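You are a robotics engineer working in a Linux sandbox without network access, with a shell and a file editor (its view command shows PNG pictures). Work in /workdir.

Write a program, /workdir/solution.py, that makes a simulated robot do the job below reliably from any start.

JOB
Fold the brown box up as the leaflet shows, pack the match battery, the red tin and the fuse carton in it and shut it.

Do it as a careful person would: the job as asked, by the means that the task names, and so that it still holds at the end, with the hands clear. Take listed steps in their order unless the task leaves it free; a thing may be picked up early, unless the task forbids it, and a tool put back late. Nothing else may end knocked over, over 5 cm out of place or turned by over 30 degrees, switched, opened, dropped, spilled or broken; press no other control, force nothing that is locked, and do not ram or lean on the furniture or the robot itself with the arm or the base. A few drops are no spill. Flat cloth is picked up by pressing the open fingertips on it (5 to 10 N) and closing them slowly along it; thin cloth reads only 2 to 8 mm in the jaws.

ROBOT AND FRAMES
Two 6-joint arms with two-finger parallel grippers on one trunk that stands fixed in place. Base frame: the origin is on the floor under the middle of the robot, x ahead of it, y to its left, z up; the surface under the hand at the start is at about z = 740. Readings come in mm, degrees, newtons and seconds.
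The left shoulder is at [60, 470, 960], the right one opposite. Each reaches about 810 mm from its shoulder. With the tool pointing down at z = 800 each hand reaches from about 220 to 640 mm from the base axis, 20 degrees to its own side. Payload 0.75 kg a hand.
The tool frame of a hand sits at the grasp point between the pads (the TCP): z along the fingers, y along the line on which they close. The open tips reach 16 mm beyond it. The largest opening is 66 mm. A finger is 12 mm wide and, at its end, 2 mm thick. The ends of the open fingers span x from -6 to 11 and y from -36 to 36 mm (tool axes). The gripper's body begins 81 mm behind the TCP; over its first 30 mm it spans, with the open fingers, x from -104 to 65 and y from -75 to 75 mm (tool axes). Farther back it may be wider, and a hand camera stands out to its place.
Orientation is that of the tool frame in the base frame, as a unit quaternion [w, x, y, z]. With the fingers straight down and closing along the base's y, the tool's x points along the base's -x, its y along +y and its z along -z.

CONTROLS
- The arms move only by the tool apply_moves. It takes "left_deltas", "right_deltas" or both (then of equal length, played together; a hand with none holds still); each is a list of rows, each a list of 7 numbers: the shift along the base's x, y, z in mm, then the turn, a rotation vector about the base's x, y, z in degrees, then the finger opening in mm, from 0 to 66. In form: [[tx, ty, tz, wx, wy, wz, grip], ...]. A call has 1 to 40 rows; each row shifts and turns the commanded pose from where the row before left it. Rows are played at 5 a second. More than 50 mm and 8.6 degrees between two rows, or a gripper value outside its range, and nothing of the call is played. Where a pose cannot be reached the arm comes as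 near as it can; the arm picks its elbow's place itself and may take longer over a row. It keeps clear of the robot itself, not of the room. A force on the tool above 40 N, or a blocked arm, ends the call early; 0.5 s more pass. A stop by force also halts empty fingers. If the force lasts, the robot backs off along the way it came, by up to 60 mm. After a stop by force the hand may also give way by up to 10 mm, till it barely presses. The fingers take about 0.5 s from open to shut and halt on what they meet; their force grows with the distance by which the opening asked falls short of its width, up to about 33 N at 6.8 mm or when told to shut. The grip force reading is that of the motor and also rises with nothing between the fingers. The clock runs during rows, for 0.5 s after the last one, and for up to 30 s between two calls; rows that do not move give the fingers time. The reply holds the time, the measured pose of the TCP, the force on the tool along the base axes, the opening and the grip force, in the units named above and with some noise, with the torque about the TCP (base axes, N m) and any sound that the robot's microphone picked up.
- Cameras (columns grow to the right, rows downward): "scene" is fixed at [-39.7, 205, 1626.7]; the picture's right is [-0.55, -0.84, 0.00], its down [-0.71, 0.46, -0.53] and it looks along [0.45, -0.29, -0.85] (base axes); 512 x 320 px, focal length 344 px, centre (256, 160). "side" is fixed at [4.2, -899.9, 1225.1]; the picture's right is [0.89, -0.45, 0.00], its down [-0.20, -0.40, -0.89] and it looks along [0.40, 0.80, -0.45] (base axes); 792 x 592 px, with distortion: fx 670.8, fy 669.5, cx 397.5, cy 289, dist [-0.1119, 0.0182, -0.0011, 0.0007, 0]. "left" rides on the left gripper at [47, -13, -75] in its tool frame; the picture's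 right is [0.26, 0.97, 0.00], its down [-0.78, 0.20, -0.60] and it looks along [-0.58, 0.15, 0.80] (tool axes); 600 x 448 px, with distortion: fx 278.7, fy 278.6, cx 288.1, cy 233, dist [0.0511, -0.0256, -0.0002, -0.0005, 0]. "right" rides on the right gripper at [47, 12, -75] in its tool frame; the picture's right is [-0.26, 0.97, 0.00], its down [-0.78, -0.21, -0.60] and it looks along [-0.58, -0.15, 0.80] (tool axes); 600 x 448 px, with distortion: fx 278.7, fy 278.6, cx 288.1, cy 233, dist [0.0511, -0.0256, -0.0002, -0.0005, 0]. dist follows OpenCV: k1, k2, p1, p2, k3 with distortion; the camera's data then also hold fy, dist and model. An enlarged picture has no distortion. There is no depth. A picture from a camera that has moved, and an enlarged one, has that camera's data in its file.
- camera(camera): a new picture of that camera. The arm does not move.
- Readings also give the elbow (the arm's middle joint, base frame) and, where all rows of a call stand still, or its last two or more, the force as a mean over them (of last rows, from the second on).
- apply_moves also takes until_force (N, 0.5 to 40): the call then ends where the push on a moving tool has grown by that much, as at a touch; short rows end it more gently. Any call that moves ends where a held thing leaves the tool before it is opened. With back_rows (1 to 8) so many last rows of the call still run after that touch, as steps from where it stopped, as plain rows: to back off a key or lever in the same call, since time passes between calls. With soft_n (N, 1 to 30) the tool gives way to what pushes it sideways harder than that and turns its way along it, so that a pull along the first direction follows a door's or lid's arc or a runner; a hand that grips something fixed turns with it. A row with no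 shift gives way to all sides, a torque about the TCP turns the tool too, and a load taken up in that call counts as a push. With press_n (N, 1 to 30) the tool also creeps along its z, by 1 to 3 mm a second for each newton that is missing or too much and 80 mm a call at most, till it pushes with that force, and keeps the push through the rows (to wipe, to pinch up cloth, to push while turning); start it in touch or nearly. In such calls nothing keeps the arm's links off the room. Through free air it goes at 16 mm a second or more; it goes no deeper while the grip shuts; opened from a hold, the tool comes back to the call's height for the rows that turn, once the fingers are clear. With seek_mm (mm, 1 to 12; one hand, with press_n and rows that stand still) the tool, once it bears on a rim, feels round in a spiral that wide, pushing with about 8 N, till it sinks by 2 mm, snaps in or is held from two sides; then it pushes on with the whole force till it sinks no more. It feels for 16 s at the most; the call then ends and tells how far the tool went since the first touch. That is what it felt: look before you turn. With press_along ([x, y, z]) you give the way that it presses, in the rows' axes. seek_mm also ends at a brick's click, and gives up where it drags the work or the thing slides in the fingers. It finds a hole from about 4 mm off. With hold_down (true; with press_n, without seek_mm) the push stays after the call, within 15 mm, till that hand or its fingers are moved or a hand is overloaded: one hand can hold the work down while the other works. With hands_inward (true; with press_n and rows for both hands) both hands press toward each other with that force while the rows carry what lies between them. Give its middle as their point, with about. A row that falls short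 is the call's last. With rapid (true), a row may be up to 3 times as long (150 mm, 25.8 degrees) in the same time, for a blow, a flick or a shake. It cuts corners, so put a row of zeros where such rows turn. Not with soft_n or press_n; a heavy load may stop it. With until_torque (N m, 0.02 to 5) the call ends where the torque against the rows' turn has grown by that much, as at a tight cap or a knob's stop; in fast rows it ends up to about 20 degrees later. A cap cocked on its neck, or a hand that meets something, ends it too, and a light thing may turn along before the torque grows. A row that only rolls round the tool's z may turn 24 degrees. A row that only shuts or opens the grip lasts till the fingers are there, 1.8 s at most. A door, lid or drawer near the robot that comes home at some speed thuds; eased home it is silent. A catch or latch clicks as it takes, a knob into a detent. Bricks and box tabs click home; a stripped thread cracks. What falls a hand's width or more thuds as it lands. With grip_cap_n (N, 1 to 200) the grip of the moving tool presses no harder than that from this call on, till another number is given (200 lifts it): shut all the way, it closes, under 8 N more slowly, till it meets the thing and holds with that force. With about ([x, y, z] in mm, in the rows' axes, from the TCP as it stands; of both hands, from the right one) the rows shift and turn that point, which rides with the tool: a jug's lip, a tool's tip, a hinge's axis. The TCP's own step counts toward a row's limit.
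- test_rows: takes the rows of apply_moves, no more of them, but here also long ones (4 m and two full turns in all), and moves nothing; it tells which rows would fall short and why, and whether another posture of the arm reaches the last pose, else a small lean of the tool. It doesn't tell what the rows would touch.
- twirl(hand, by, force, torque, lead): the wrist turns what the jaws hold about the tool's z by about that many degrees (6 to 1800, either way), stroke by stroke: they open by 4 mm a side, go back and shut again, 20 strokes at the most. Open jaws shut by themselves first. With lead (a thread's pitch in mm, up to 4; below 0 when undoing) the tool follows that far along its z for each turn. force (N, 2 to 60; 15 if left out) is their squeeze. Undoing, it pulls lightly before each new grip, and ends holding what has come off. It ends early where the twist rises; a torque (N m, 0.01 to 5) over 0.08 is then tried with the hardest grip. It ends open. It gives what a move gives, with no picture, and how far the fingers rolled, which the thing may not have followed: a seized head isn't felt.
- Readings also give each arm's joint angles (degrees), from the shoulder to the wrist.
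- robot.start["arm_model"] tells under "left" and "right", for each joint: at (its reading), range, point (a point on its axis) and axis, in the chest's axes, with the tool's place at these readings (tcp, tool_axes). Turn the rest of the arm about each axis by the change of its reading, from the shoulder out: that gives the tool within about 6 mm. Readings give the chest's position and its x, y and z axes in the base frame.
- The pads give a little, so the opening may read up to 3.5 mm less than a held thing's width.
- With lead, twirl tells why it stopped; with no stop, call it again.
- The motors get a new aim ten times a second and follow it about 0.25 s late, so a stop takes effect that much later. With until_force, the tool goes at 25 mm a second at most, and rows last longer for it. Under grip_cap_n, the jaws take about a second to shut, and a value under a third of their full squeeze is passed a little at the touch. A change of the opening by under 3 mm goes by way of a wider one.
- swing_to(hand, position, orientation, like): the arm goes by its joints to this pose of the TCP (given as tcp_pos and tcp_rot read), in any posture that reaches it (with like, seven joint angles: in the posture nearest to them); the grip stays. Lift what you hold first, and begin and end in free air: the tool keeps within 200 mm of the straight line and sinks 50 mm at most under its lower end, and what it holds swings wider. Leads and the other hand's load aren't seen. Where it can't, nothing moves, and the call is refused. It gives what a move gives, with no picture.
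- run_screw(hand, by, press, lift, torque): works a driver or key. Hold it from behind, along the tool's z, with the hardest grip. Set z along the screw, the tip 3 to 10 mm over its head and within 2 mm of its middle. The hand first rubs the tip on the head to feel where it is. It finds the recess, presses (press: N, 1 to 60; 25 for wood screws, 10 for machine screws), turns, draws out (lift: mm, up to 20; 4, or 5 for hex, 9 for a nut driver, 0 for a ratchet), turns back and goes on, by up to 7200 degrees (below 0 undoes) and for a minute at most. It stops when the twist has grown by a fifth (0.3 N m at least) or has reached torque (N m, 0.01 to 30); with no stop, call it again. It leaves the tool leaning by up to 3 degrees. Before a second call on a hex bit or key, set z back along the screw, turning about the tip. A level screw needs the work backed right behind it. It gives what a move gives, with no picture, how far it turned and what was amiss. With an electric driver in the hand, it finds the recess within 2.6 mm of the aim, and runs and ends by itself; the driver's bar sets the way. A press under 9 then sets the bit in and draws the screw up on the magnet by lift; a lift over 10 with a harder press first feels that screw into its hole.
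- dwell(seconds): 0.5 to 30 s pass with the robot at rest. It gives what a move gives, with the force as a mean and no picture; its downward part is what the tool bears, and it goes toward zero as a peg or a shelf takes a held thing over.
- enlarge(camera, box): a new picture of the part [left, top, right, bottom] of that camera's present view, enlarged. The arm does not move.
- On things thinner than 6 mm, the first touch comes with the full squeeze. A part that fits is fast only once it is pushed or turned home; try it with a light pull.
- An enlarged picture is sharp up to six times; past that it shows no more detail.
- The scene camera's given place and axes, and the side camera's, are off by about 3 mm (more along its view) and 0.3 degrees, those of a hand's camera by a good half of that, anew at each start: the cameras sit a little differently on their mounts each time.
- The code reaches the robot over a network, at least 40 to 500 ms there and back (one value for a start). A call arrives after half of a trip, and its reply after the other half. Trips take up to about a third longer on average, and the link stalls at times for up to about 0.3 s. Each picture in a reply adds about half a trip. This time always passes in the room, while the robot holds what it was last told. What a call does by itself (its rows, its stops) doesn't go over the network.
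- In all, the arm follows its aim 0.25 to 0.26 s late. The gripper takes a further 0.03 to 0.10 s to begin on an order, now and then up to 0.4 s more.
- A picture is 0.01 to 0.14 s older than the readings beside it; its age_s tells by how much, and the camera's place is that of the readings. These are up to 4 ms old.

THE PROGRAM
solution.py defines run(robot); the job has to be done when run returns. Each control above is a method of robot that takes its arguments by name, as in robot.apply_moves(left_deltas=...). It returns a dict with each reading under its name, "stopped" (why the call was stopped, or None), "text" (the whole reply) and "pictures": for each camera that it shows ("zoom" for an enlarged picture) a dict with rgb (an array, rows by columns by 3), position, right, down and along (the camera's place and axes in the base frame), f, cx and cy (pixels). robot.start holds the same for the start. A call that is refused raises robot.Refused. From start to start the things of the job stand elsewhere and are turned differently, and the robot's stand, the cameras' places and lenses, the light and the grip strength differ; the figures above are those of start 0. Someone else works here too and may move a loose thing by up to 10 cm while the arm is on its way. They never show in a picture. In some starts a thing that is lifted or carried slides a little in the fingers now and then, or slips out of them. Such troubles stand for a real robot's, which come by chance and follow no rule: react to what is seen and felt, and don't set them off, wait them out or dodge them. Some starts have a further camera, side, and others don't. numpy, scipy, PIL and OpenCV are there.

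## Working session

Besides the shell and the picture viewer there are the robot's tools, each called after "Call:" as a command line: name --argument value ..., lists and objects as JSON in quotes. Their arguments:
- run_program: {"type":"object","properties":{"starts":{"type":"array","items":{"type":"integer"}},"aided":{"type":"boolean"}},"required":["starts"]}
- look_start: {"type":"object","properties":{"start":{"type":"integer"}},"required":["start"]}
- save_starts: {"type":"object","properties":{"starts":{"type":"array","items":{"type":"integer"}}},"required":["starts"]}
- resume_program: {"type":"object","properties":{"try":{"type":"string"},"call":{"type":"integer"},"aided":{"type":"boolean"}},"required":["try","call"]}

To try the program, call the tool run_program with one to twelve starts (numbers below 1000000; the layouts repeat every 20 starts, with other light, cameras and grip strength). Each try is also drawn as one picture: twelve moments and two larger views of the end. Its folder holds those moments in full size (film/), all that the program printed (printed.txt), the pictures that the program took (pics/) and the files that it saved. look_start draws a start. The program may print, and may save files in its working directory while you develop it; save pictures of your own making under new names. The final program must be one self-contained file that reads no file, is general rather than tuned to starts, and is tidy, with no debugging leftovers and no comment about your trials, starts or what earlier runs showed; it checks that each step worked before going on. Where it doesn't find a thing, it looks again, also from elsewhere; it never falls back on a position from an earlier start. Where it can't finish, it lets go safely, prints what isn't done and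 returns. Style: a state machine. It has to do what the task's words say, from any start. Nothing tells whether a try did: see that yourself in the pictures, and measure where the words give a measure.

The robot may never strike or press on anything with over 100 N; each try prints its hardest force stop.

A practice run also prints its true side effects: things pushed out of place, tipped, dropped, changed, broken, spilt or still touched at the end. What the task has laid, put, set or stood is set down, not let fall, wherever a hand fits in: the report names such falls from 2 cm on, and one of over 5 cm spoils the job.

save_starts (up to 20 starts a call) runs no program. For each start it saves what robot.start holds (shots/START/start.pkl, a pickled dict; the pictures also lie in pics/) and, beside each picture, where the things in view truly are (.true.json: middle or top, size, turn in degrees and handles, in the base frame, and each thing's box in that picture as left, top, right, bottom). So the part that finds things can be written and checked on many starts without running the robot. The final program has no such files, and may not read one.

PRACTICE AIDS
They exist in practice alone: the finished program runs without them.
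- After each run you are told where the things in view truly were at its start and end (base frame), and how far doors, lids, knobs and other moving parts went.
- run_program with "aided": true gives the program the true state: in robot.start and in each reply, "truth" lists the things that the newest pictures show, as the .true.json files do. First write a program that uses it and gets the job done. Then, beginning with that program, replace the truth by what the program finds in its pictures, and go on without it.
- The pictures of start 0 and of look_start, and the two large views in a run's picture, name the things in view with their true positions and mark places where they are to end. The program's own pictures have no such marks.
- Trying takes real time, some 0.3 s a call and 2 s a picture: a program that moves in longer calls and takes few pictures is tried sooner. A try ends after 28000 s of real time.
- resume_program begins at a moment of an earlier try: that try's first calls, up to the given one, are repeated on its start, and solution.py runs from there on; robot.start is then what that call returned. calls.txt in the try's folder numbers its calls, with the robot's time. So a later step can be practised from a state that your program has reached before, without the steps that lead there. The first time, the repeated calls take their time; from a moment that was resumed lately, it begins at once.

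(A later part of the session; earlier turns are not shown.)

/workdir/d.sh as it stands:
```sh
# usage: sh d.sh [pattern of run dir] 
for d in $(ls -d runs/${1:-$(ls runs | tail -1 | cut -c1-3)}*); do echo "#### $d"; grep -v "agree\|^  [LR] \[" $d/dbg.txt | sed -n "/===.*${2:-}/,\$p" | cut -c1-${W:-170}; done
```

```bash
cd /workdir; W=200 sh d.sh
```

```text
#### runs/079_start9
===== 0 483.5 FRONT
4 491.0   pinched in [-3.8 17.2] out [-0.  17.2] phi -0 F [2. 3. 2.] g 1.8 33.1 inner:42 nfe:83 ffe:84 ns:89 fs:80 nbe:83 fbe:84 | 379 -237 0
5 494.8 R hauled [-93.8   1.   20.2] F [-2. -9.  5.] g 1.8 33.4  | 379 3 -5
6 495.7 R hauled [-99.3   1.2  20.2] F [ 4.  9. -1.] g 1.8 32.9  | 373 3 -5
8 498.3   left in [-16.6  77.6] out [29.6 77.5] phi -0 F [-0. -1. -4.] g 44.3 0.1 ns:83 | 372 4 -5
19 528.2 LOOK 1 fs:81 ns:83 ffe:86 nfe:86 fbe:85 nbe:87 inner:44 | 370.1 -1.5 -5.6   TRUE inner:41 nfe:83 ffe:84 ns:83 fs:79 nbe:83 fbe:84 | 372 4 -5
26 546.7 R pressed [ -1.7 -38.2   6. ] F [-1.  1.  9.] g 17.7 0.0  | 372 3 -5
28 550.0 L behind [ 53.6 189.1  23.1] F [ 0.  1. -5.] g 0.0 25.8  | 372 3 -5
30 554.5 L up [ 54.4 146.1  48.2] F [-1.  3. -5.] g 0.0 25.7 inner:70 top:8 front:10 | 372 3 -5
     plan [16.  9. 70.] [ 52.  139.6  53.5]
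31 556.3 L up [ 55.4 113.1  67.9] F [-5.  6.  3.] g 32.3 0.1 inner:78 top:10 front:37 | 372 2 -5
     plan [36.  9. 81.] [ 52.  113.8  65.1]
32 558.4 L up [54.2 91.2 70.8] F [ 1.  2. -3.] g 65.4 0.0 inner:87 front:48 | 372 2 -5
     plan [55.  9. 81.] [52.  91.3 70.6]
33 559.6 L behind the front [51.5 91.2 73.6] F [2. 1. 3.] g 66.0 0.1 front:46 | 372 2 -5
34 560.8 L roll [55.2 76.6 78.9] F [-2.  6.  4.] g 47.0 1.9 inner:76 top:6 front:63 | 374 0 -6
     plan ((70, 7, 72), 38, 0, 3) [52.  75.6 75.9] 47
35 562.0 L roll [49.8 60.7 70. ] F [ 2.  4. -1.] g 51.0 1.3 inner:86 nfe:86 top:8 front:72 | 374 0 -6
     plan ((81, 5, 68), 38, 0, 3) [52.  61.1 77. ] 50
36 563.2 L roll [47.2 49.8 64.8] F [ 1.  3. -0.] g 52.3 3.3 inner:88 nfe:87 ffe:87 front:79 ns:81 | 374 0 -6
     plan ((88, 5, 68), 38, 0, 2.5) [52.  50.5 73.8] 52
37 565.0 L roll [45.  43.5 56.9] F [1. 1. 4.] g 49.5 0.4 inner:92 ffe:89 front:86 | 374 0 -6
     plan ((89, 8, 84), 33, 5, 1) [52.  46.2 60.1] 50
38 566.2 L roll [41.  40.1 43.4] F [-5.  4.  5.] g 50.0 1.4 inner:105 nfe:90 front:89 fs:82 | 374 0 -6
     plan ((90, 10, 98), 25, 8, 1) [52.  46.2 48.2] 49
   >> 39 stopped in row 3 (left hand): the held thing left the tool; the commanded pose is now the measured one
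40 568.7 L roll [42.3 43.8 38.9] F [ 1. -2.  8.] g 46.6 2.0 inner:111 top:11 ffe:90 | 374 0 -7
     plan ((90, 11, 110), 16, 12, 1) [52.  49.6 39.6] 46
41 570.5 L roll [42.4 47.7 34.8] F [-4.  0. 11.] g 41.0 4.2 inner:114 top:15 ns:84 fs:84 | 374 0 -7
     plan ((90, 13, 118), 14, 12, 1) [52.  53.3 33.7] 40
42 571.8 L roll [42.4 52.5 28.7] F [-8.  5. 13.] g 33.3 15.5 top:25 | 374 0 -7
     plan ((90, 22, 122), 14, 11, 1) [52.  58.8 26.9] 30
43 573.0 L roll [43.1 58.9 23.2] F [-5.  4. 11.] g 25.0 28.2 inner:117 top:36 ns:86 fs:86 | 375 -1 -7
     plan ((90, 34, 124), 14, 9, 1) [52.  66.  21.1] 21
44 574.2 L roll [44.2 68.2 18.9] F [-7.  6.  7.] g 14.5 8.6 inner:122 top:48 | 376 -1 -7
     plan ((90, 47, 123), 14, 7, 1) [52.  72.9 17.5] 13
45 575.6 L roll [44.3 73.8 16.4] F [-4.  2.  5.] g 8.7 13.0 top:58 ns:88 fs:88 | 376 -1 -7
     plan ((90, 58, 122), 14, 6, 0) [52.  79.1 15.6] 7
46 576.8 L rolled [47.5 78.8 16.6] F [1. 0. 0.] g 8.6 13.2 inner:120 | 379 -1 -7
56 588.8 R press 36 [-85.9  80.8  57.3] F [ 3.  8. 25.] g 10.4 1.7 inner:118 top:62 | 379 -1 -6
57 590.0 L draw [47.9 78.8 15. ] F [-6.  4. 17.] g 8.9 14.1 inner:106 top:75 | 379 -1 -6
   >> 58 heard: click, click
   >> 59 stopped in row 3 (right hand): the force on the tool passed its limit at 47 N (the readings are from after the stop); the commanded pose is now the measured one
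59 592.1 R press 42 [-84.9  79.6  55. ] F [-2. -6.  2.] g 9.3 0.0 inner:90 top:90 ns:89 fs:89 | 379 -1 -6 tilt 1
69 611.5 LOOK 2 fs:90 ns:90 ffe:83 nfe:81 fbe:85 nbe:87 front:89 top:79 inner:100 | 378.0 -6.3 -7.0   TRUE inner:91 nfe:90 top:88 ffe:90 front:89 ns:89 fs:89 nbe:83 fbe:84 | 380 -1 -7
===== 69 611.5 FAR_WING
73 619.2   pinched in [-0.3 15.5] out [ 3.6 15.5] phi 0 F [1. 7. 1.] g 1.9 33.3  | 379 -1 -6
74 620.0 R hauled [-99.8   0.7  18.5] F [ 2.  5. -3.] g 1.9 32.0  | 373 5 -5
75 620.8 R hauled [-103.1   -0.8   18.9] F [ 3. 11. -3.] g 1.9 32.8  | 369 5 -4
77 623.5   left in [-12.6  81.3] out [33.3 80.8] phi -1 F [-0. -1. -4.] g 44.0 0.0  | 369 6 -4
81 628.5 LOOK 3 fs:90 ns:89 ffe:83 nfe:81 fbe:85 nbe:87 front:89 top:79 inner:100 | 367.5 1.5 -4.9   TRUE inner:91 nfe:90 top:88 ffe:90 front:89 ns:89 fs:89 nbe:83 fbe:84 | 369 6 -4
86 635.4   table in [-12.9   2.7] out [54.4 -3.3] phi -5 F [ 3.  1. 14.] g 65.6 0.0  | 369 6 -4
88 637.9   landed in [-12.7  -0.4] out [55.3 -0.6] phi -0 F [ 0. -1. 15.] g 66.0 0.0  | 369 6 -4
89 639.1   bite in [-0.5  1.8] out [41.6 -0.5] phi -3 F [-6. -4. 14.] g 40.1 0.1  | 370 7 -4
90 639.9   roll in [-1.   1.9] out [41.3 -0.6] phi -3 F [ 0. -0. 21.] g 40.4 1.6  | 370 7 -4
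91 641.2   roll in [ 9.1 -0.2] out [40.2 -0.8] phi -1 F [ 7.  3. 23.] g 29.1 3.3  | 368 7 -4
92 642.9   roll in [ 9.1 -0.6] out [38.3  2. ] phi 5 F [ 9.  1. 26.] g 27.3 0.1  | 368 7 -4
94 645.7   left in [-0.3 66.8] out [45.3 70.9] phi 5 F [ 1.  0. -4.] g 43.8 0.0  | 365 8 -5
98 650.7 LOOK 4 fs:89 ns:90 ffe:83 nfe:81 fbe:85 nbe:87 front:89 top:79 inner:100 fw:1 | 363.2 3.6 -5.3   TRUE inner:91 nfe:90 top:88 ffe:90 front:89 ns:89 fs:89 nbe:83 fbe:84 | 365 8 -5
===== 98 650.7 FAR_WING
103 657.6   table in [-14.4   2.6] out [52.8 -3.2] phi -5 F [-2. -1. 11.] g 65.5 0.1  | 365 8 -5
105 660.0   landed in [-14.1  -0.5] out [54.  -0.4] phi 0 F [ 1.  1. 15.] g 66.1 1.0  | 365 8 -5
106 661.2   bite in [-0.6  1.1] out [41.2 -0.5] phi -2 F [-5. -3. 15.] g 39.8 0.1  | 367 8 -5
107 662.1   roll in [-1.1  1.8] out [41.2 -0.7] phi -3 F [-1. -0. 21.] g 40.3 1.6  | 367 8 -5
108 663.1   roll in [7.1 0. ] out [39.3 -0.9] phi -2 F [10.  5. 24.] g 30.3 2.5  | 365 8 -5
109 665.4   roll in [ 6.9 -0.8] out [35.7  2.1] phi 6 F [ 5. -1. 27.] g 27.0 0.0  | 365 8 -5
111 668.7   left in [-2.2 68.8] out [43.8 73.7] phi 6 F [-1.  1. -4.] g 44.3 0.0  | 363 9 -6
115 673.7 LOOK 5 fs:90 ns:90 ffe:82 nfe:81 fbe:85 nbe:87 front:90 top:79 inner:100 fw:2 | 361.2 4.9 -6.2   TRUE inner:91 nfe:90 top:88 ffe:90 front:89 ns:89 fs:89 nbe:83 fbe:84 | 363 9 -6
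===== 115 673.7 FAR_WING
```

```bash
cd /workdir; ls; wc -l src/*; cat src/a_geom.py src/c_arm.py
```

```text
__pycache__
d.sh
dbg.txt
dev
mk.sh
my
pics
runs
sheet.py
shots
solution.py
src
src_inner_first
src_lid_ok
src_prevision
start0
   85 src/a_geom.py
  140 src/b_blank.py
  318 src/c_arm.py
  303 src/d_sight.py
  344 src/e_fold.py
  195 src/f_pack.py
  385 src/g_job.py
    7 src/t1.py
    7 src/t2.py
    7 src/t3.py
   12 src/t4.py
   11 src/t5.py
   10 src/t6.py
   10 src/t7.py
    8 src/t8.py
   62 src/z_dev.py
 1904 total
"""Fold the brown box, pack the battery, the tin and the carton in it, and shut it.

Lengths are in mm, angles in degrees and forces in N, in the base frame unless told otherwise.
"""
import re
from collections import Counter
from contextlib import suppress
from dataclasses import dataclass, field, replace
from enum import Enum

import cv2
import numpy as np
from scipy import ndimage
from scipy.spatial.transform import Rotation

X, Y, Z = np.eye(3)
TABLE = 740.0


class Trouble(Exception):
    """A step that cannot be finished."""


# ---------------------------------------------------------------- geometry

def vec(*values):
    return np.array(values, float)


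def norm(v):
    return float(np.linalg.norm(v))


def unit(v):
    return np.asarray(v, float) / norm(v)


def cos(angle):
    return np.cos(np.radians(angle))


def sin(angle):
    return np.sin(np.radians(angle))


def atan2(y, x):
    return np.degrees(np.arctan2(y, x))


def wrap(angle, period=360):
    return (angle + period / 2) % period - period / 2


def turn_by(rotation_vector):
    return cv2.Rodrigues(np.radians(np.asarray(rotation_vector, float)))[0]


def turn_vector(matrix):
    return Rotation.from_matrix(matrix).as_rotvec(degrees=True)


def about_z(angle):
    c, s = cos(angle), sin(angle)
    return np.array([[c, -s, 0], [s, c, 0], [0, 0, 1]])


def about_y(angle):
    c, s = cos(angle), sin(angle)
    return np.array([[c, 0, s], [0, 1, 0], [-s, 0, c]])


def level(azimuth):
    return vec(cos(azimuth), sin(azimuth), 0)


def upright(x_axis):
    """The tool pointing straight down, with its x along x_axis."""
    x = unit(np.asarray(x_axis, float) * [1, 1, 0])
    return np.column_stack([x, np.cross(-Z, x), -Z])


def leaning(turn, toward, angle):
    """The tool at `turn`, tipped so that its fingers point by `angle` toward a level direction."""
    return turn_by(angle * np.cross(unit(toward), Z)) @ turn


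# ---------------------------------------------------------------- arms

JOINTS = [0, 1, 3, 4, 5, 6]                               # the readings that belong to real joints
JOINT_RANGE = vec([-175, 175], [-104, 69], [22, 178], [-175, 175], [-105, 124], [-172, 172])
JOINT_SLACK = vec(.15, .65, .42, .2, .3, .22)             # how far friction lets a joint trail
JOINT_STIFFNESS = vec(90, 330, 300, 35, 150, 10)          # N m per radian
UPPER_ARM, FOREARM, WRIST = vec(59.55, 0, 300), 300.0, 200.0
TIP = vec(2.5, 0, 16)                                     # between the fingertips, in tool axes
OPEN = 66.0
FULL_GRIP = 200

# A hand's errors: of its joint readings, of its shoulder's place, of its camera's place and aim,
# and the pixels by which its pictures make the card look wider.
OFFSETS, STAND, MOUNT, AIM, BLOOM = slice(0, 6), slice(6, 9), slice(9, 12), slice(12, 15), 15
ERROR_SPREAD = vec(1.2, .7, .7, 3, 3, 3, 6, 6, 2, 1.2, 1.2, 2, .25, .25, .1, 1)


@dataclass
class Goal:
    """The tool's point `tool` at `point`; what is left out stays as it is.

    The tool then pushes with `force` at its point `bearing` and twists with `torque` (N m).
    """
    point: np.ndarray = None
    turn: np.ndarray = None
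    grip: float = None
    force: np.ndarray = (0, 0, 0)
    torque: np.ndarray = (0, 0, 0)
    tool: np.ndarray = tuple(TIP)
    bearing: np.ndarray = None
    rows: int = 1


class Arm:
    """Kinematics and elasticity of one arm."""

    def __init__(self, name, model, chest):
        self.name = name
        self.sign = 1 if name == "right" else -1
        self.shoulder = chest + vec(*model["point"][0][:2], 0)

    def chain(self, q):
        """The tool's place and turn, and a point and the axis of each joint."""
        s = self.sign
        waist = about_z(s * q[0])
        elbow = self.shoulder + waist @ about_y(q[1]) @ UPPER_ARM
        forearm = waist @ about_y(q[1] + q[2])
        wrist = elbow + FOREARM * forearm[:, 2]
        rolled = forearm @ about_z(s * q[3])
        turn = rolled @ about_y(q[4]) @ about_z(s * q[5])
        points = np.array([self.shoulder, self.shoulder, elbow, wrist, wrist, wrist])
        axes = np.array([s * Z, waist[:, 1], waist[:, 1], s * forearm[:, 2], rolled[:, 1],
                         s * turn[:, 2]])
        return wrist + WRIST * turn[:, 2], turn, points, axes

    def forward(self, q):
        return self.chain(q)[:2]

    def inverse(self, place, turn):
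        """The joint angles for a pose of the TCP, or None where it is too far."""
        d = place - WRIST * turn[:, 2] - self.shoulder
        upper, crook = norm(UPPER_ARM), atan2(UPPER_ARM[0], UPPER_ARM[2])
        c = (d @ d - upper ** 2 - FOREARM ** 2) / (2 * upper * FOREARM)
        if abs(c) > 1:
            return None
        bend, waist = np.degrees(np.arccos(c)), atan2(d[1], d[0])
        lift = (atan2(norm(d[:2]), d[2]) - crook
                - atan2(FOREARM * sin(bend), upper + FOREARM * cos(bend)))
        m = (about_z(waist) @ about_y(lift + bend + crook)).T @ turn
        return vec(self.sign * waist, lift, bend + crook, self.sign * atan2(m[1, 2], m[0, 2]),
                   atan2(norm(m[:2, 2]), m[2, 2]), self.sign * atan2(m[2, 1], -m[2, 0]))

    def give(self, q, point, force, torque):
        """By how much the joints' aims must lead to push and twist like this at a point."""
        _, _, points, axes = self.chain(q)
        moments = np.cross((point - points) / 1000, force) + torque
        return np.degrees((axes * moments).sum(1) / JOINT_STIFFNESS)


class Hand(Arm):
    """Moves one arm, allowing for its joints' offsets, softness and friction."""

    def __init__(self, link, name):
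        start = link.robot.start
        super().__init__(name, start["arm_model"][name], vec(*start["chest position"]).round(-1))
        self.link = link
        self.errors = np.zeros(len(ERROR_SPREAD))
        self.grip = min(OPEN, self.gap)
        self.run = np.zeros(6)            # each joint's last travel in one direction
        self.aim = self.strain = self.lead = self.command = None
        self.reckon(self.load())

    def reading(self, what):
        return self.link.reply[f"{self.name}_{what}"]

    @property
    def gap(self):
        return self.reading("finger_gap")

    @property
    def squeeze(self):
        return self.reading("gripper_force")

    @property
    def pinches(self):
        """Whether there is card between the shut fingers."""
        return .8 < self.gap < 12

    @property
    def force(self):
        return vec(*self.reading("force"))

    @property
    def read_pose(self):
        w, x, y, z = self.reading("tcp_rot")
        return vec(*self.reading("tcp_pos")), Rotation.from_quat([x, y, z, w]).as_matrix()

    @property
    def joints(self):
        read = vec(*self.reading("joint angles"))[JOINTS]
        finer = self.inverse(*self.read_pose)
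        return finer if finer is not None and abs(finer - read).max() < 1.5 else read

    def actual(self, joints, errors=None):
        """Where the tool truly is at these joint readings."""
        errors = self.errors if errors is None else errors
        place, turn = self.forward(joints + errors[OFFSETS])
        return place + errors[STAND], turn

    def solve(self, point, turn, tool=TIP):
        """The joint readings at which the tool's point truly lies there, or None."""
        q = self.inverse(point - turn @ tool - self.errors[STAND], turn)
        return None if q is None else q - self.errors[OFFSETS]

    @property
    def pose(self):
        return self.actual(self.joints)

    def at(self, tool=TIP):
        place, turn = self.pose
        return place + turn @ tool

    def load(self):
        """How far the joints' aims lead them, going by the force reading."""
        q = self.joints
        return self.give(q, self.forward(q)[0], -self.force, -vec(*self.reading("torque")))

    def reckon(self, lead, strain=0):
        """Take the arm to be where it reads, its aim leading by friction and strain."""
        self.aim, self.lead, self.strain = self.joints, lead + np.zeros(6), strain + np.zeros(6)
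        self.command = self.aim + self.lead + self.strain

    @staticmethod
    def leeway(q):
        """How far the joints are from the ends of their ranges, and the elbow from straight."""
        return -np.inf if q is None else min(*(q - JOINT_RANGE[:, 0]), *(JOINT_RANGE[:, 1] - q))

    def reaches(self, point, turn, margin=3, tool=TIP):
        return self.leeway(self.solve(point, turn, tool)) > margin

    def leaned_to_reach(self, points, turn, tool=TIP):
        """The turn, tipped away from the shoulder by as much as it takes to reach all points."""
        away = (np.mean(points, 0) - self.shoulder) * [1, 1, 0]
        for angle in range(0, 55, 3):
            tipped = self.easiest(points[0], leaning(turn, away, angle))
            if all(self.reaches(point, tipped, 6, tool) for point in points):
                return tipped
        raise Trouble(f"the {self.name} hand cannot reach {np.round(points[0])}")

    def steps(self, goal, step, swing):
        """Joint readings on the way to a goal: a straight way, where the joints' ranges allow it."""
        q0 = self.aim
        place, turn0 = self.actual(q0)
        point0 = place + turn0 @ goal.tool
        point1 = point0 if goal.point is None else goal.point
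        turn1 = turn0 if goal.turn is None else goal.turn
        q1 = self.solve(point1, turn1, goal.tool)
        if q1 is None:
            raise Trouble(f"the {self.name} hand cannot reach {np.round(point1)}")
        change = turn_vector(turn1 @ turn0.T)
        wide = min(abs(q1[5] - q0[5]), abs(q1[5] - q0[5] + q1[3] - q0[3])) > 100
        angle = max(norm(change), abs(q1[5] - q0[5]) if wide else 0)
        count = int(max(goal.rows, np.ceil(norm(point1 - point0) / step), np.ceil(angle / swing)))
        parts = np.arange(1, count + 1) / count
        by_joints = q0 + (q1 - q0) * parts[:, None]
        straight = [self.solve(point0 + (point1 - point0) * part,
                               self.actual(q)[1] if wide else turn_by(change * part) @ turn0, goal.tool)
                    for part, q in zip(parts, by_joints)]
        margin = min(2, self.leeway(q0), self.leeway(q1)) - 1
        return zip(parts, straight if all(self.leeway(q) > margin for q in straight) else by_joints)

    def rows(self, goals, step, swing, friction):
        """The rows for some goals, and for each row the goal that it serves."""
        rows, owners = [], []
        place, turn = self.forward(self.command)
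        self.run = np.zeros(6)
        for number, goal in enumerate(goals):
            self.grip = self.grip if goal.grip is None else float(np.clip(goal.grip, 0, OPEN))
            bearing = goal.tool if goal.bearing is None else goal.bearing
            strain0, lead0 = self.strain, self.lead
            for part, aim in self.steps(goal, step, swing):
                q = aim + self.errors[OFFSETS]
                tcp, axes = self.forward(q)
                wanted = self.give(q, tcp + axes @ bearing, vec(*goal.force), vec(*goal.torque))
                strain = strain0 + (wanted - strain0) * part
                change = aim + strain - self.aim - self.strain
                self.run = np.where(self.run * change < 0, change, self.run + change)
                if friction:
                    self.lead = np.clip(self.lead + 8 * change,
                                        np.minimum(-JOINT_SLACK, .7 * self.lead),
                                        np.maximum(JOINT_SLACK, .7 * self.lead))
                else:
                    self.lead = lead0 * (1 - part)
                self.aim, self.strain, self.command = aim, strain, aim + strain + self.lead
                next_place, next_turn = self.forward(self.command)
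                shift, change = next_place - place, turn_vector(next_turn @ turn.T)
                count = int(max(1, np.ceil(norm(shift) / 49), np.ceil(norm(change) / 8.5)))
                rows += [[*(shift / count).tolist(), *(change / count).tolist(), self.grip]] * count
                owners += [number] * count
                place, turn = next_place, next_turn
        return rows, owners

    def push(self, *goals, step=30, swing=6, friction=False, persist=False, **options):
        """Go on from the last goal, in touch with something. Tells whether all rows ran.

        With `persist`, a panel that slides out of the fingers does not end the move.
        """
        for _ in range(16):
            rows, owners = self.rows(goals, step, swing, friction)
            played = self.link.play(self, rows, **options)
            if played == len(rows):
                return True
            self.reckon(self.load())
            if not (persist and self.link.lost_hold):
                break
            goals = goals[owners[played]:]
        return False

    def bear(self, *goals, **options):
        """Like push, but from where the tool is and with the force that it feels now."""
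        self.reckon(0, self.load())
        return self.push(*goals, **options)

    def move(self, *goals, **options):
        """Move through free air."""
        done = self.push(*goals, friction=True, **options)
        if done:
            trailing = np.clip(self.command - self.joints, -JOINT_SLACK, JOINT_SLACK)
            self.reckon(np.where(abs(self.run) > 3 * JOINT_SLACK, JOINT_SLACK * np.sign(self.run),
                                 trailing))
        return done

    def settle(self, point, turn, tool=TIP, within=1.5):
        """Move through free air, and correct until the tool is there."""
        for _ in range(4):
            self.move(Goal(point, turn, tool=tool))
            if norm(self.at(tool) - point) < within:
                break

    def easiest(self, point, turn):
        """Of a turn and the same one with the fingers swapped, that with the wrist less wound up."""
        def winding(choice):
            q = self.solve(point, choice)
            return np.inf if q is None else abs(q[5])
        return min(turn, turn @ about_z(180), key=winding)

    def over(self, height):
        """The goal of rising to a height, and of drawing in as far as it takes to reach that."""
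        place, turn = self.actual(self.aim)
        point, home = vec(*(place + turn @ TIP)[:2], height), unit((self.shoulder - place) * [1, 1, 0])
        back = next((back for back in range(0, 100, 5) if self.reaches(point + back * home, turn, 0)), 0)
        return Goal(point + back * home)

    def rise(self, height):
        if self.at()[2] < height:
            self.reckon(self.load())
            self.move(self.over(height))

    def travel(self, point, turn, grip=None, tool=TIP):
        """Go up, across and down to a point."""
        clear = self.link.clear_height
        goals = [self.over(clear)] if self.at()[2] < clear - 15 else []
        goals += [Goal(vec(*point[:2], max(clear, point[2])), turn, grip, tool=tool), Goal(point, tool=tool)]
        self.move(*goals, step=40, swing=8, grip_cap_n=FULL_GRIP)

    def let_go(self, grip=None, rise=3):
        """Stop pressing, and open the fingers."""
        self.bear(Goal(self.at() + rise * Z, rows=2), Goal(grip=grip, rows=2), grip_cap_n=FULL_GRIP)

    def stay(self, seconds):
        self.link.reply = self.link.robot.dwell(seconds=seconds)


class Link:
    """The robot and its newest readings."""

    def __init__(self, robot):
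        self.robot = robot
        self.reply = robot.start
        self.clear_height = TABLE + 85        # fingertips pass over the box at this height
        self.clicks = 0
        self.left, self.right = Hand(self, "left"), Hand(self, "right")

    @property
    def lost_hold(self):
        return "left the tool" in self.reply["text"]

    def play(self, hand, rows, **options):
        """Tells how many rows were done."""
        for first in range(0, len(rows), 40):
            self.reply = self.robot.apply_moves(
                **{f"{hand.name}_deltas": rows[first:first + 40]}, **options)
            self.clicks += "".join(re.findall(r"heard:.*", self.reply["text"])).count("click")
            if self.reply["stopped"] or "out of reach" in self.reply["text"]:
                row = re.search(r"row (\d+)", self.reply["text"])
                return min(len(rows), first + int(row[1])) - 1 if row else first
        return len(rows)
```

```bash
cd /workdir; cat src/e_fold.py
```

```text
# ---------------------------------------------------------------- folding

FRONT = ("front", "top", "inner")
LYING = 30.0      # below this angle only friction can lift a panel's edge


class Crease:
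    """One hand at a panel whose parent lies flat on the table.

    The inner fingertip stands in the crease and holds the parent down, while the hand rolls
    about it and the outer finger takes the panel's edge along. The card springs back after
    each roll, but less far, so that the next bite is deeper.
    """

    def __init__(self, hand, box, name, along=0.0):
        panel = PANELS[name]
        self.hand, self.length = hand, panel.length
        self.out = box.way(*panel.outward)
        self.axis = np.cross(Z, self.out)
        self.line = box.at(*panel.pivot, CARD) + along * self.axis
        self.straight = hand.easiest(self.line + self.out * self.length / 2, upright(self.axis))
        self.side = np.sign(self.straight[:, 1] @ self.out)
        self.table = box.centre[2]

    def turn(self, roll):
        return turn_by(-roll * self.axis) @ self.straight

    def inner(self, gap):
        return TIP - self.side * (gap / 2 + 2) * Y

    def outer(self, gap):
        return TIP + self.side * gap / 2 * Y

    @property
    def anchor(self):
        return self.hand.at(self.inner(self.hand.gap))

    def roll(self, angle, press, drag=0, twist=0, grip=None, swing=2, **options):
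        goal = Goal(self.anchor, self.turn(angle), grip, -press * Z - drag * self.out,
                    -twist * self.axis, self.inner(self.hand.gap))
        done = self.hand.bear(goal, swing=swing, **options)
        self.note("roll")  #D
        return done

    def spread(self, gap, press, **options):
        """Open or close the fingers while the inner tip stays where it stands."""
        count = int(np.ceil(abs(gap - self.hand.gap) / 9))
        gaps = np.linspace(self.hand.gap, gap, count + 1)[1:]
        done = self.hand.bear(*[Goal(self.anchor, None, g, -press * Z, tool=self.inner(g))
                                for g in gaps], **options)
        self.note("spread")  #D
        return done

    def land(self, rest, confirm):
        """Stand the inner tip on the parent, with the outer one over the table beyond the edge."""
        hand, reach = self.hand, self.length * cos(rest)
        gap = min(OPEN, reach + 22)
        flat, inner, outer = -atan2(CARD, gap), self.inner(gap), self.outer(gap)
        spot = self.line - (gap + 4 - reach) / 2 * self.out
        turn = self.turn(flat - 2.5 if rest < LYING else flat + 2.5)
        hand.travel(spot + 60 * Z, turn, gap, inner)
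        confirm()
        hand.settle(spot + 9 * Z, turn, inner)
        if rest < LYING:
            hand.push(Goal(spot + 2 * Z, tool=inner), Goal(force=-14 * Z, tool=outer, rows=2))
            self.table = hand.at(outer)[2]
            self.note("table")  #D
        hand.push(Goal(spot, self.turn(flat + 2.5), tool=inner, rows=2),
                  Goal(force=-14 * Z, tool=inner, rows=2))
        hand.bear(Goal(self.anchor, self.turn(flat + 2.5), force=-14 * Z, tool=inner, rows=2))
        self.note("landed")  #D

    def holds_edge(self, gap):
        return self.hand.gap > gap - 9 and self.hand.squeeze > 5

    def break_in(self, top=50):
        """The first roll, from the flat, where friction alone holds the edge."""
        hand, gap = self.hand, self.length - 2.5
        drop = self.anchor[2] - self.table - .3
        flat = -atan2(CARD - .3, gap) - atan2(drop - CARD + .3, hand.gap)
        hand.push(Goal(None, self.turn(-atan2(drop, hand.gap)), None, -14 * Z,
                       tool=self.inner(hand.gap)),
                  Goal(None, self.turn(flat), gap, -14 * Z, bearing=self.inner(gap), rows=2))
        self.note("bite")  #D
        self.roll(flat, 26, drag=3)
        self.roll(flat + 2, 26, drag=4, twist=.1, grip=gap - 12, grip_cap_n=15)
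        self.roll(flat + 9.5, 26, drag=7, twist=.3, swing=1.5)
        if self.holds_edge(gap):
            self.roll(22, 26, drag=7, twist=.4, swing=1.6, grip_cap_n=22)
        if self.holds_edge(gap):
            self.roll(top, 22, drag=5, twist=.3, swing=3)
        return self.holds_edge(gap)

    def let_back(self):
        """Let the panel spring back, and stand astride it again."""
        self.spread(self.length + 7, 14, grip_cap_n=FULL_GRIP)
        self.roll(-1, 14, swing=5)

    def stand_up(self, bitten):
        """From astride a panel that stands off the table to a deep pinch on it."""
        hand, steep = self.hand, self.length * cos(44) - 4
        if bitten:
            self.let_back()
        for _ in range(3):
            self.spread(steep, 18, grip_cap_n=20)
            if hand.gap < steep + 2.5:
                self.spread(0, 10, grip_cap_n=26)
                hand.push(Goal(force=-10 * Z, rows=2))
                self.note("pinch")  #D
                if hand.gap < 12:
                    return hand.pinches
            self.roll(49, 18, drag=3, twist=.3, grip=hand.gap - 8, swing=3.5, grip_cap_n=18)
            self.let_back()
        return False

    def overbend(self, roll, seconds):
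        """With a deep pinch, bend the panel past the upright and bring it back."""
        hand, height = self.hand, 6
        foot = hand.at()
        hand.push(Goal(foot, grip=12), grip_cap_n=FULL_GRIP)
        hand.push(Goal(foot + height * Z, self.turn(0)), Goal(grip=0, rows=2), friction=True)
        self.note("deep")  #D
        foot = hand.at() - height * Z

        def bent(angle, **load):
            return Goal(foot + height * (cos(angle) * Z - sin(angle) * self.out), self.turn(angle),
                        **load)

        hand.push(*[bent(roll * part, force=-3 * Z, torque=-.3 * self.axis)
                    for part in (.25, .5, .75, 1)], swing=4, friction=True)
        hand.stay(seconds)
        self.note("over")  #D
        hand.push(*[bent(roll * part) for part in (.66, .33, 0)], friction=True)
        self.note("back")  #D

    def squash(self, angle):
        """From astride the upright panel, stand the inner tip well inside and press the panel over."""
        hand, inset, wide = self.hand, self.length + 2, self.inner(OPEN)
        foot = vec(*hand.at()[:2], self.line[2])
        spot = foot - inset * self.out
        hand.bear(Goal(foot + 7 * Z, self.turn(0), rows=2), Goal(grip=OPEN, rows=3),
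                  grip_cap_n=FULL_GRIP)
        hand.move(Goal(spot + 6 * Z, self.turn(2), tool=wide, rows=2))
        hand.push(Goal(spot, tool=wide), Goal(force=-18 * Z, tool=wide, rows=2))
        self.note("wide")  #D
        anchor = self.anchor
        hinge = anchor + (inset - 2) * self.out - CARD / 2 * Z

        def on_panel(a, radius=None):
            radius = radius or inset * sin(min(a - 85, 44))
            return (hinge + radius * (cos(a) * self.out + sin(a) * Z)
                    + CARD / 2 * (sin(a) * self.out - cos(a) * Z))

        def anchored(a):
            span = on_panel(a) - anchor
            gap = norm(span) - 2
            return Goal(anchor, self.turn(max(2, atan2(span[2], span @ self.out))), gap, -18 * Z,
                        tool=self.inner(gap))

        hand.bear(Goal(anchor, None, 58, -18 * Z, tool=self.inner(58)),
                  *[anchored(a) for a in (95, 110, 120, 130)], swing=4, persist=True)
        self.note("130")  #D
        hinge = hinge + hand.at(self.outer(hand.gap)) - on_panel(130)
        hand.push(*[Goal(on_panel(a), self.turn(40), np.interp(a, (137, 150), (28, 15)), -18 * Z,
                         tool=self.outer(np.interp(a, (137, 150), (28, 15))), rows=2)
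                    for a in np.linspace(137, angle, 5)], persist=True)
        self.note("squashed")  #D
        hand.bear(*[Goal(on_panel(a, 32), self.turn(roll), 16, tool=self.outer(16), rows=2)
                    for a, roll in ((135, 36), (115, 20), (95, 3))], persist=True)
        self.note("back")  #D

    def pinch(self, rest, height, confirm=lambda: None):
        """Take hold of a panel that stands, which also sets it upright."""
        hand, lean = self.hand, self.length * cos(rest) / 2 * self.out
        hand.travel(self.line + lean + 70 * Z, self.turn(0), 50)
        confirm()
        hand.settle(self.line + lean + 58 * Z, self.turn(0), within=4)
        hand.move(Goal(self.line + lean + height * Z), Goal(self.line + height * Z, grip=20),
                  Goal(grip=0, rows=2), step=20)
        self.note("pinched")  #D
        return hand.pinches

    def hauled(self, box, there, height, lean):
        """The goal for a pinch on this wall that draws the box to another place."""
        point = self.line + height * (cos(lean) * Z - sin(lean) * self.out)
        return Goal(there.at(*box.local(point)), about_z(there.yaw - box.yaw) @ self.turn(lean))

    def leave(self):
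        self.hand.let_go(max(44, self.hand.gap), 2)
        self.hand.rise(self.line[2] + 75)
        self.note("left")  #D


def twist_ear(hand, box, name, most=164):
    """Pinch an ear from above and swing it in, well past the square. Tells the angle that it keeps."""
    across, along = np.sign(PANELS[name].pivot)
    radius, height, rest = 48, 30, box.angle[name]
    hinge = box.at(102.5 * across, 83 * along, height)

    def swung(angle, flip, lift=0, **more):
        way = box.way(-across * sin(angle), along * cos(angle))
        return Goal(hinge + radius * way + lift * Z, upright(flip * way), **more)

    def winding(flip):
        goals = [swung(angle, flip) for angle in np.linspace(-6, most, 10)]
        return abs(np.unwrap([hand.solve(goal.point, goal.turn)[5] for goal in goals], period=360)).max()

    flip = min((1, -1), key=winding)
    first = swung(rest - 6, flip)
    hand.travel(first.point + 32 * Z, first.turn, 44)
    hand.settle(first.point + 28 * Z, first.turn, within=3)
    hand.move(first, swung(rest - 2, flip, grip=20), Goal(grip=0, rows=2), step=14)
    note("held", hand)  #D
    angle = rest
    for stop in (80, 125, most):
        if hand.pinches and stop > angle:
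            rest = max(rest, .7 * (angle - 24))
            hand.move(*[swung(a, flip, 2) for a in np.linspace(angle, stop, 6)[1:]], swing=7.5)
            angle = stop
            note("twisted", hand)  #D
    if hand.pinches:
        rest = 88
        hand.move(*[swung(a, flip, 1) for a in (135, 120, 105, 92)], swing=7.5)
    hand.move(Goal(grip=22, rows=2))
    hand.rise(hinge[2] + 45)
    note("let go", hand)  #D
    return rest


def press_on(hand, spot, turn, gap, force, confirm=lambda: None):
    """Stand both fingertips on a spot and press."""
    hand.travel(spot + 30 * Z - 35 * turn[:, 2], turn, gap)
    confirm()
    hand.settle(spot + 12 * Z, turn, within=3)
    hand.push(Goal(spot + Z), Goal(force=-force * Z, rows=2))
    note("pressed", hand)  #D


def pin(hand, spot, toward, lean, gap):
    press_on(hand, spot, leaning(upright(toward), toward, lean), gap, 20)


def drag(hand, shift, force):
    """Draw the thing that the fingertips press on along the table."""
    first, turn = hand.at(), hand.actual(hand.aim)[1]
    stages = int(np.ceil(norm(shift) / 70))
    for part in [*(np.arange(stages) + 1) / stages, 1]:
        here = hand.at()
        way = (first + shift * part - here) * [1, 1, 0]
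        if norm(way) > 5:
            push = force * (.4 * unit(way) - Z)
            hand.bear(Goal(here, force=push, rows=2), Goal(here + way, turn, force=push),
                      step=10, friction=True)
            note("dragged", hand)  #D
    hand.bear(Goal(hand.at(), force=-.6 * force * Z, rows=2))
    hand.let_go()
    hand.rise(first[2] + 65)


class Roll:
    """The left hand rolls the front wall over the ears, and the right one presses its tabs home."""

    ALONG = 52
    # The angles of the front, top and inner wall, the outer finger's height, the push down and inward.
    WAY_OVER = [((70, 7, 72), 38, 0, 3), ((81, 5, 68), 38, 0, 3), ((88, 5, 68), 38, 0, 2.5),
                ((89, 8, 84), 33, 5, 1), ((90, 10, 98), 25, 8, 1), ((90, 11, 110), 16, 12, 1),
                ((90, 13, 118), 14, 12, 1), ((90, 22, 122), 14, 11, 1), ((90, 34, 124), 14, 9, 1),
                ((90, 47, 123), 14, 7, 1), ((90, 58, 122), 14, 6, 0)]

    def __init__(self, link, box):
        self.link, self.left, self.right, self.box = link, link.left, link.right, box
        self.out = box.way(0, 1)
        self.straight = self.left.easiest(box.at(0, 86, 20), upright(box.way(1, 0)))
        self.side = np.sign(self.straight[:, 1] @ self.out)

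    def on(self, angles, name, v):
        return self.box.bent(**dict(zip(FRONT, angles))).on(name, self.ALONG, v, 0)

    def bearing(self, angles):
        """Where the finger nearer the box's middle bears on the inner wall."""
        return self.on(angles, "inner", np.interp(angles[0], (65, 90), (179, 185)))

    def pushing(self, angles, lean, gap, force=(0, 0, 0), rows=1):
        return Goal(self.bearing(angles), leaning(self.straight, -self.out, lean), gap,
                    force, tool=TIP - self.side * gap / 2 * Y, rows=rows)

    def astride(self, angles, height, down, inward):
        span = self.on(angles, "front", 86.5 + height) - self.bearing(angles)
        return self.pushing(angles, atan2(-span[2], span @ self.out), norm(span) + np.interp(sum(angles), (180, 200, 215, 240), (0, 2, 2, -2)),
                            -down * Z - inward * self.out, 3)

    def push_up(self):
        """Get under the inner wall from behind, and push the front wall up by it."""
        hand, rest = self.left, vec(*[self.box.angle[name] for name in FRONT])

        def lean(angles):
            return np.clip(176 - sum(angles), 12, 42)

        first, slope = self.pushing(rest, lean(rest), 0), max(90, rest.sum())
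        behind = first.point + 18 * (sin(slope) * self.out - cos(slope) * Z)
        hand.travel(behind, first.turn, 0, first.tool)
        hand.settle(behind, first.turn, first.tool, within=2.5)
        note("behind", hand, first.tool)  #D
        hand.move(first, step=5)
        way = [(front, 9, max(rest[1:].sum(), np.interp(front, (0, 13, 32), (58, 77, 90))) - 9)
               for front in np.linspace(rest[0] + 2, max(55, rest[0] + 6), 12)]
        gaps = np.interp(range(12), (3, 11), (0, OPEN))
        for part in np.split(np.arange(12), 3):
            hand.move(*[self.pushing(way[i], lean(way[i]), gaps[i]) for i in part], step=5, swing=3)
            note("up", hand, self.pushing(way[0], 0, hand.gap).tool); say("     plan", np.round(way[part[-1]]), self.box.local(self.bearing(way[part[-1]])))  #D
        hand.move(self.pushing(way[-1], 42, OPEN), swing=4)
        note("behind the front", hand, self.pushing(way[0], 0, hand.gap).tool)  #D

    def roll_over(self):
        """Tells whether the fingers close on the doubled wall."""
        for goal in self.WAY_OVER:
            g = self.astride(*goal)
            self.left.push(g, persist=True)
            note("roll", self.left, self.pushing(goal[0], 0, self.left.gap).tool); say("     plan", goal, self.box.local(g.point), round(g.grip))  #D
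        self.left.push(Goal(grip=0, rows=3))
        note("rolled", self.left)  #D
        return 4 < self.left.gap < 14

    def lock(self):
        """Tells whether the tabs clicked home."""
        left, right, clicks = self.left, self.right, self.link.clicks
        spot, turn = self.box.at(-86, 82, 57), leaning(upright(self.out), self.out, 20)
        right.move(Goal(self.box.at(-92, -35, 85), turn, 10), Goal(spot + 20 * Z))
        right.settle(spot + 8 * Z, turn)
        left.push(Goal(grip=0, rows=5), grip_cap_n=9)
        right.push(Goal(spot))
        for force in (36, 42, 50, 58):
            right.bear(Goal(vec(*spot[:2], right.at()[2]), turn, force=-25 * Z, rows=2))
            right.push(Goal(force=-force * Z), Goal(force=-force * Z, rows=2))
            note(f"press {force}", right)  #D
            if self.link.clicks == clicks and force < 50:
                left.bear(Goal(left.at() - 3 * Z, force=-16 * Z, rows=3))
                note("draw", left)  #D
            if self.link.clicks > clicks:
                break
        right.let_go(rise=10)
        right.rise(TABLE + 110)
        return self.link.clicks > clicks
```

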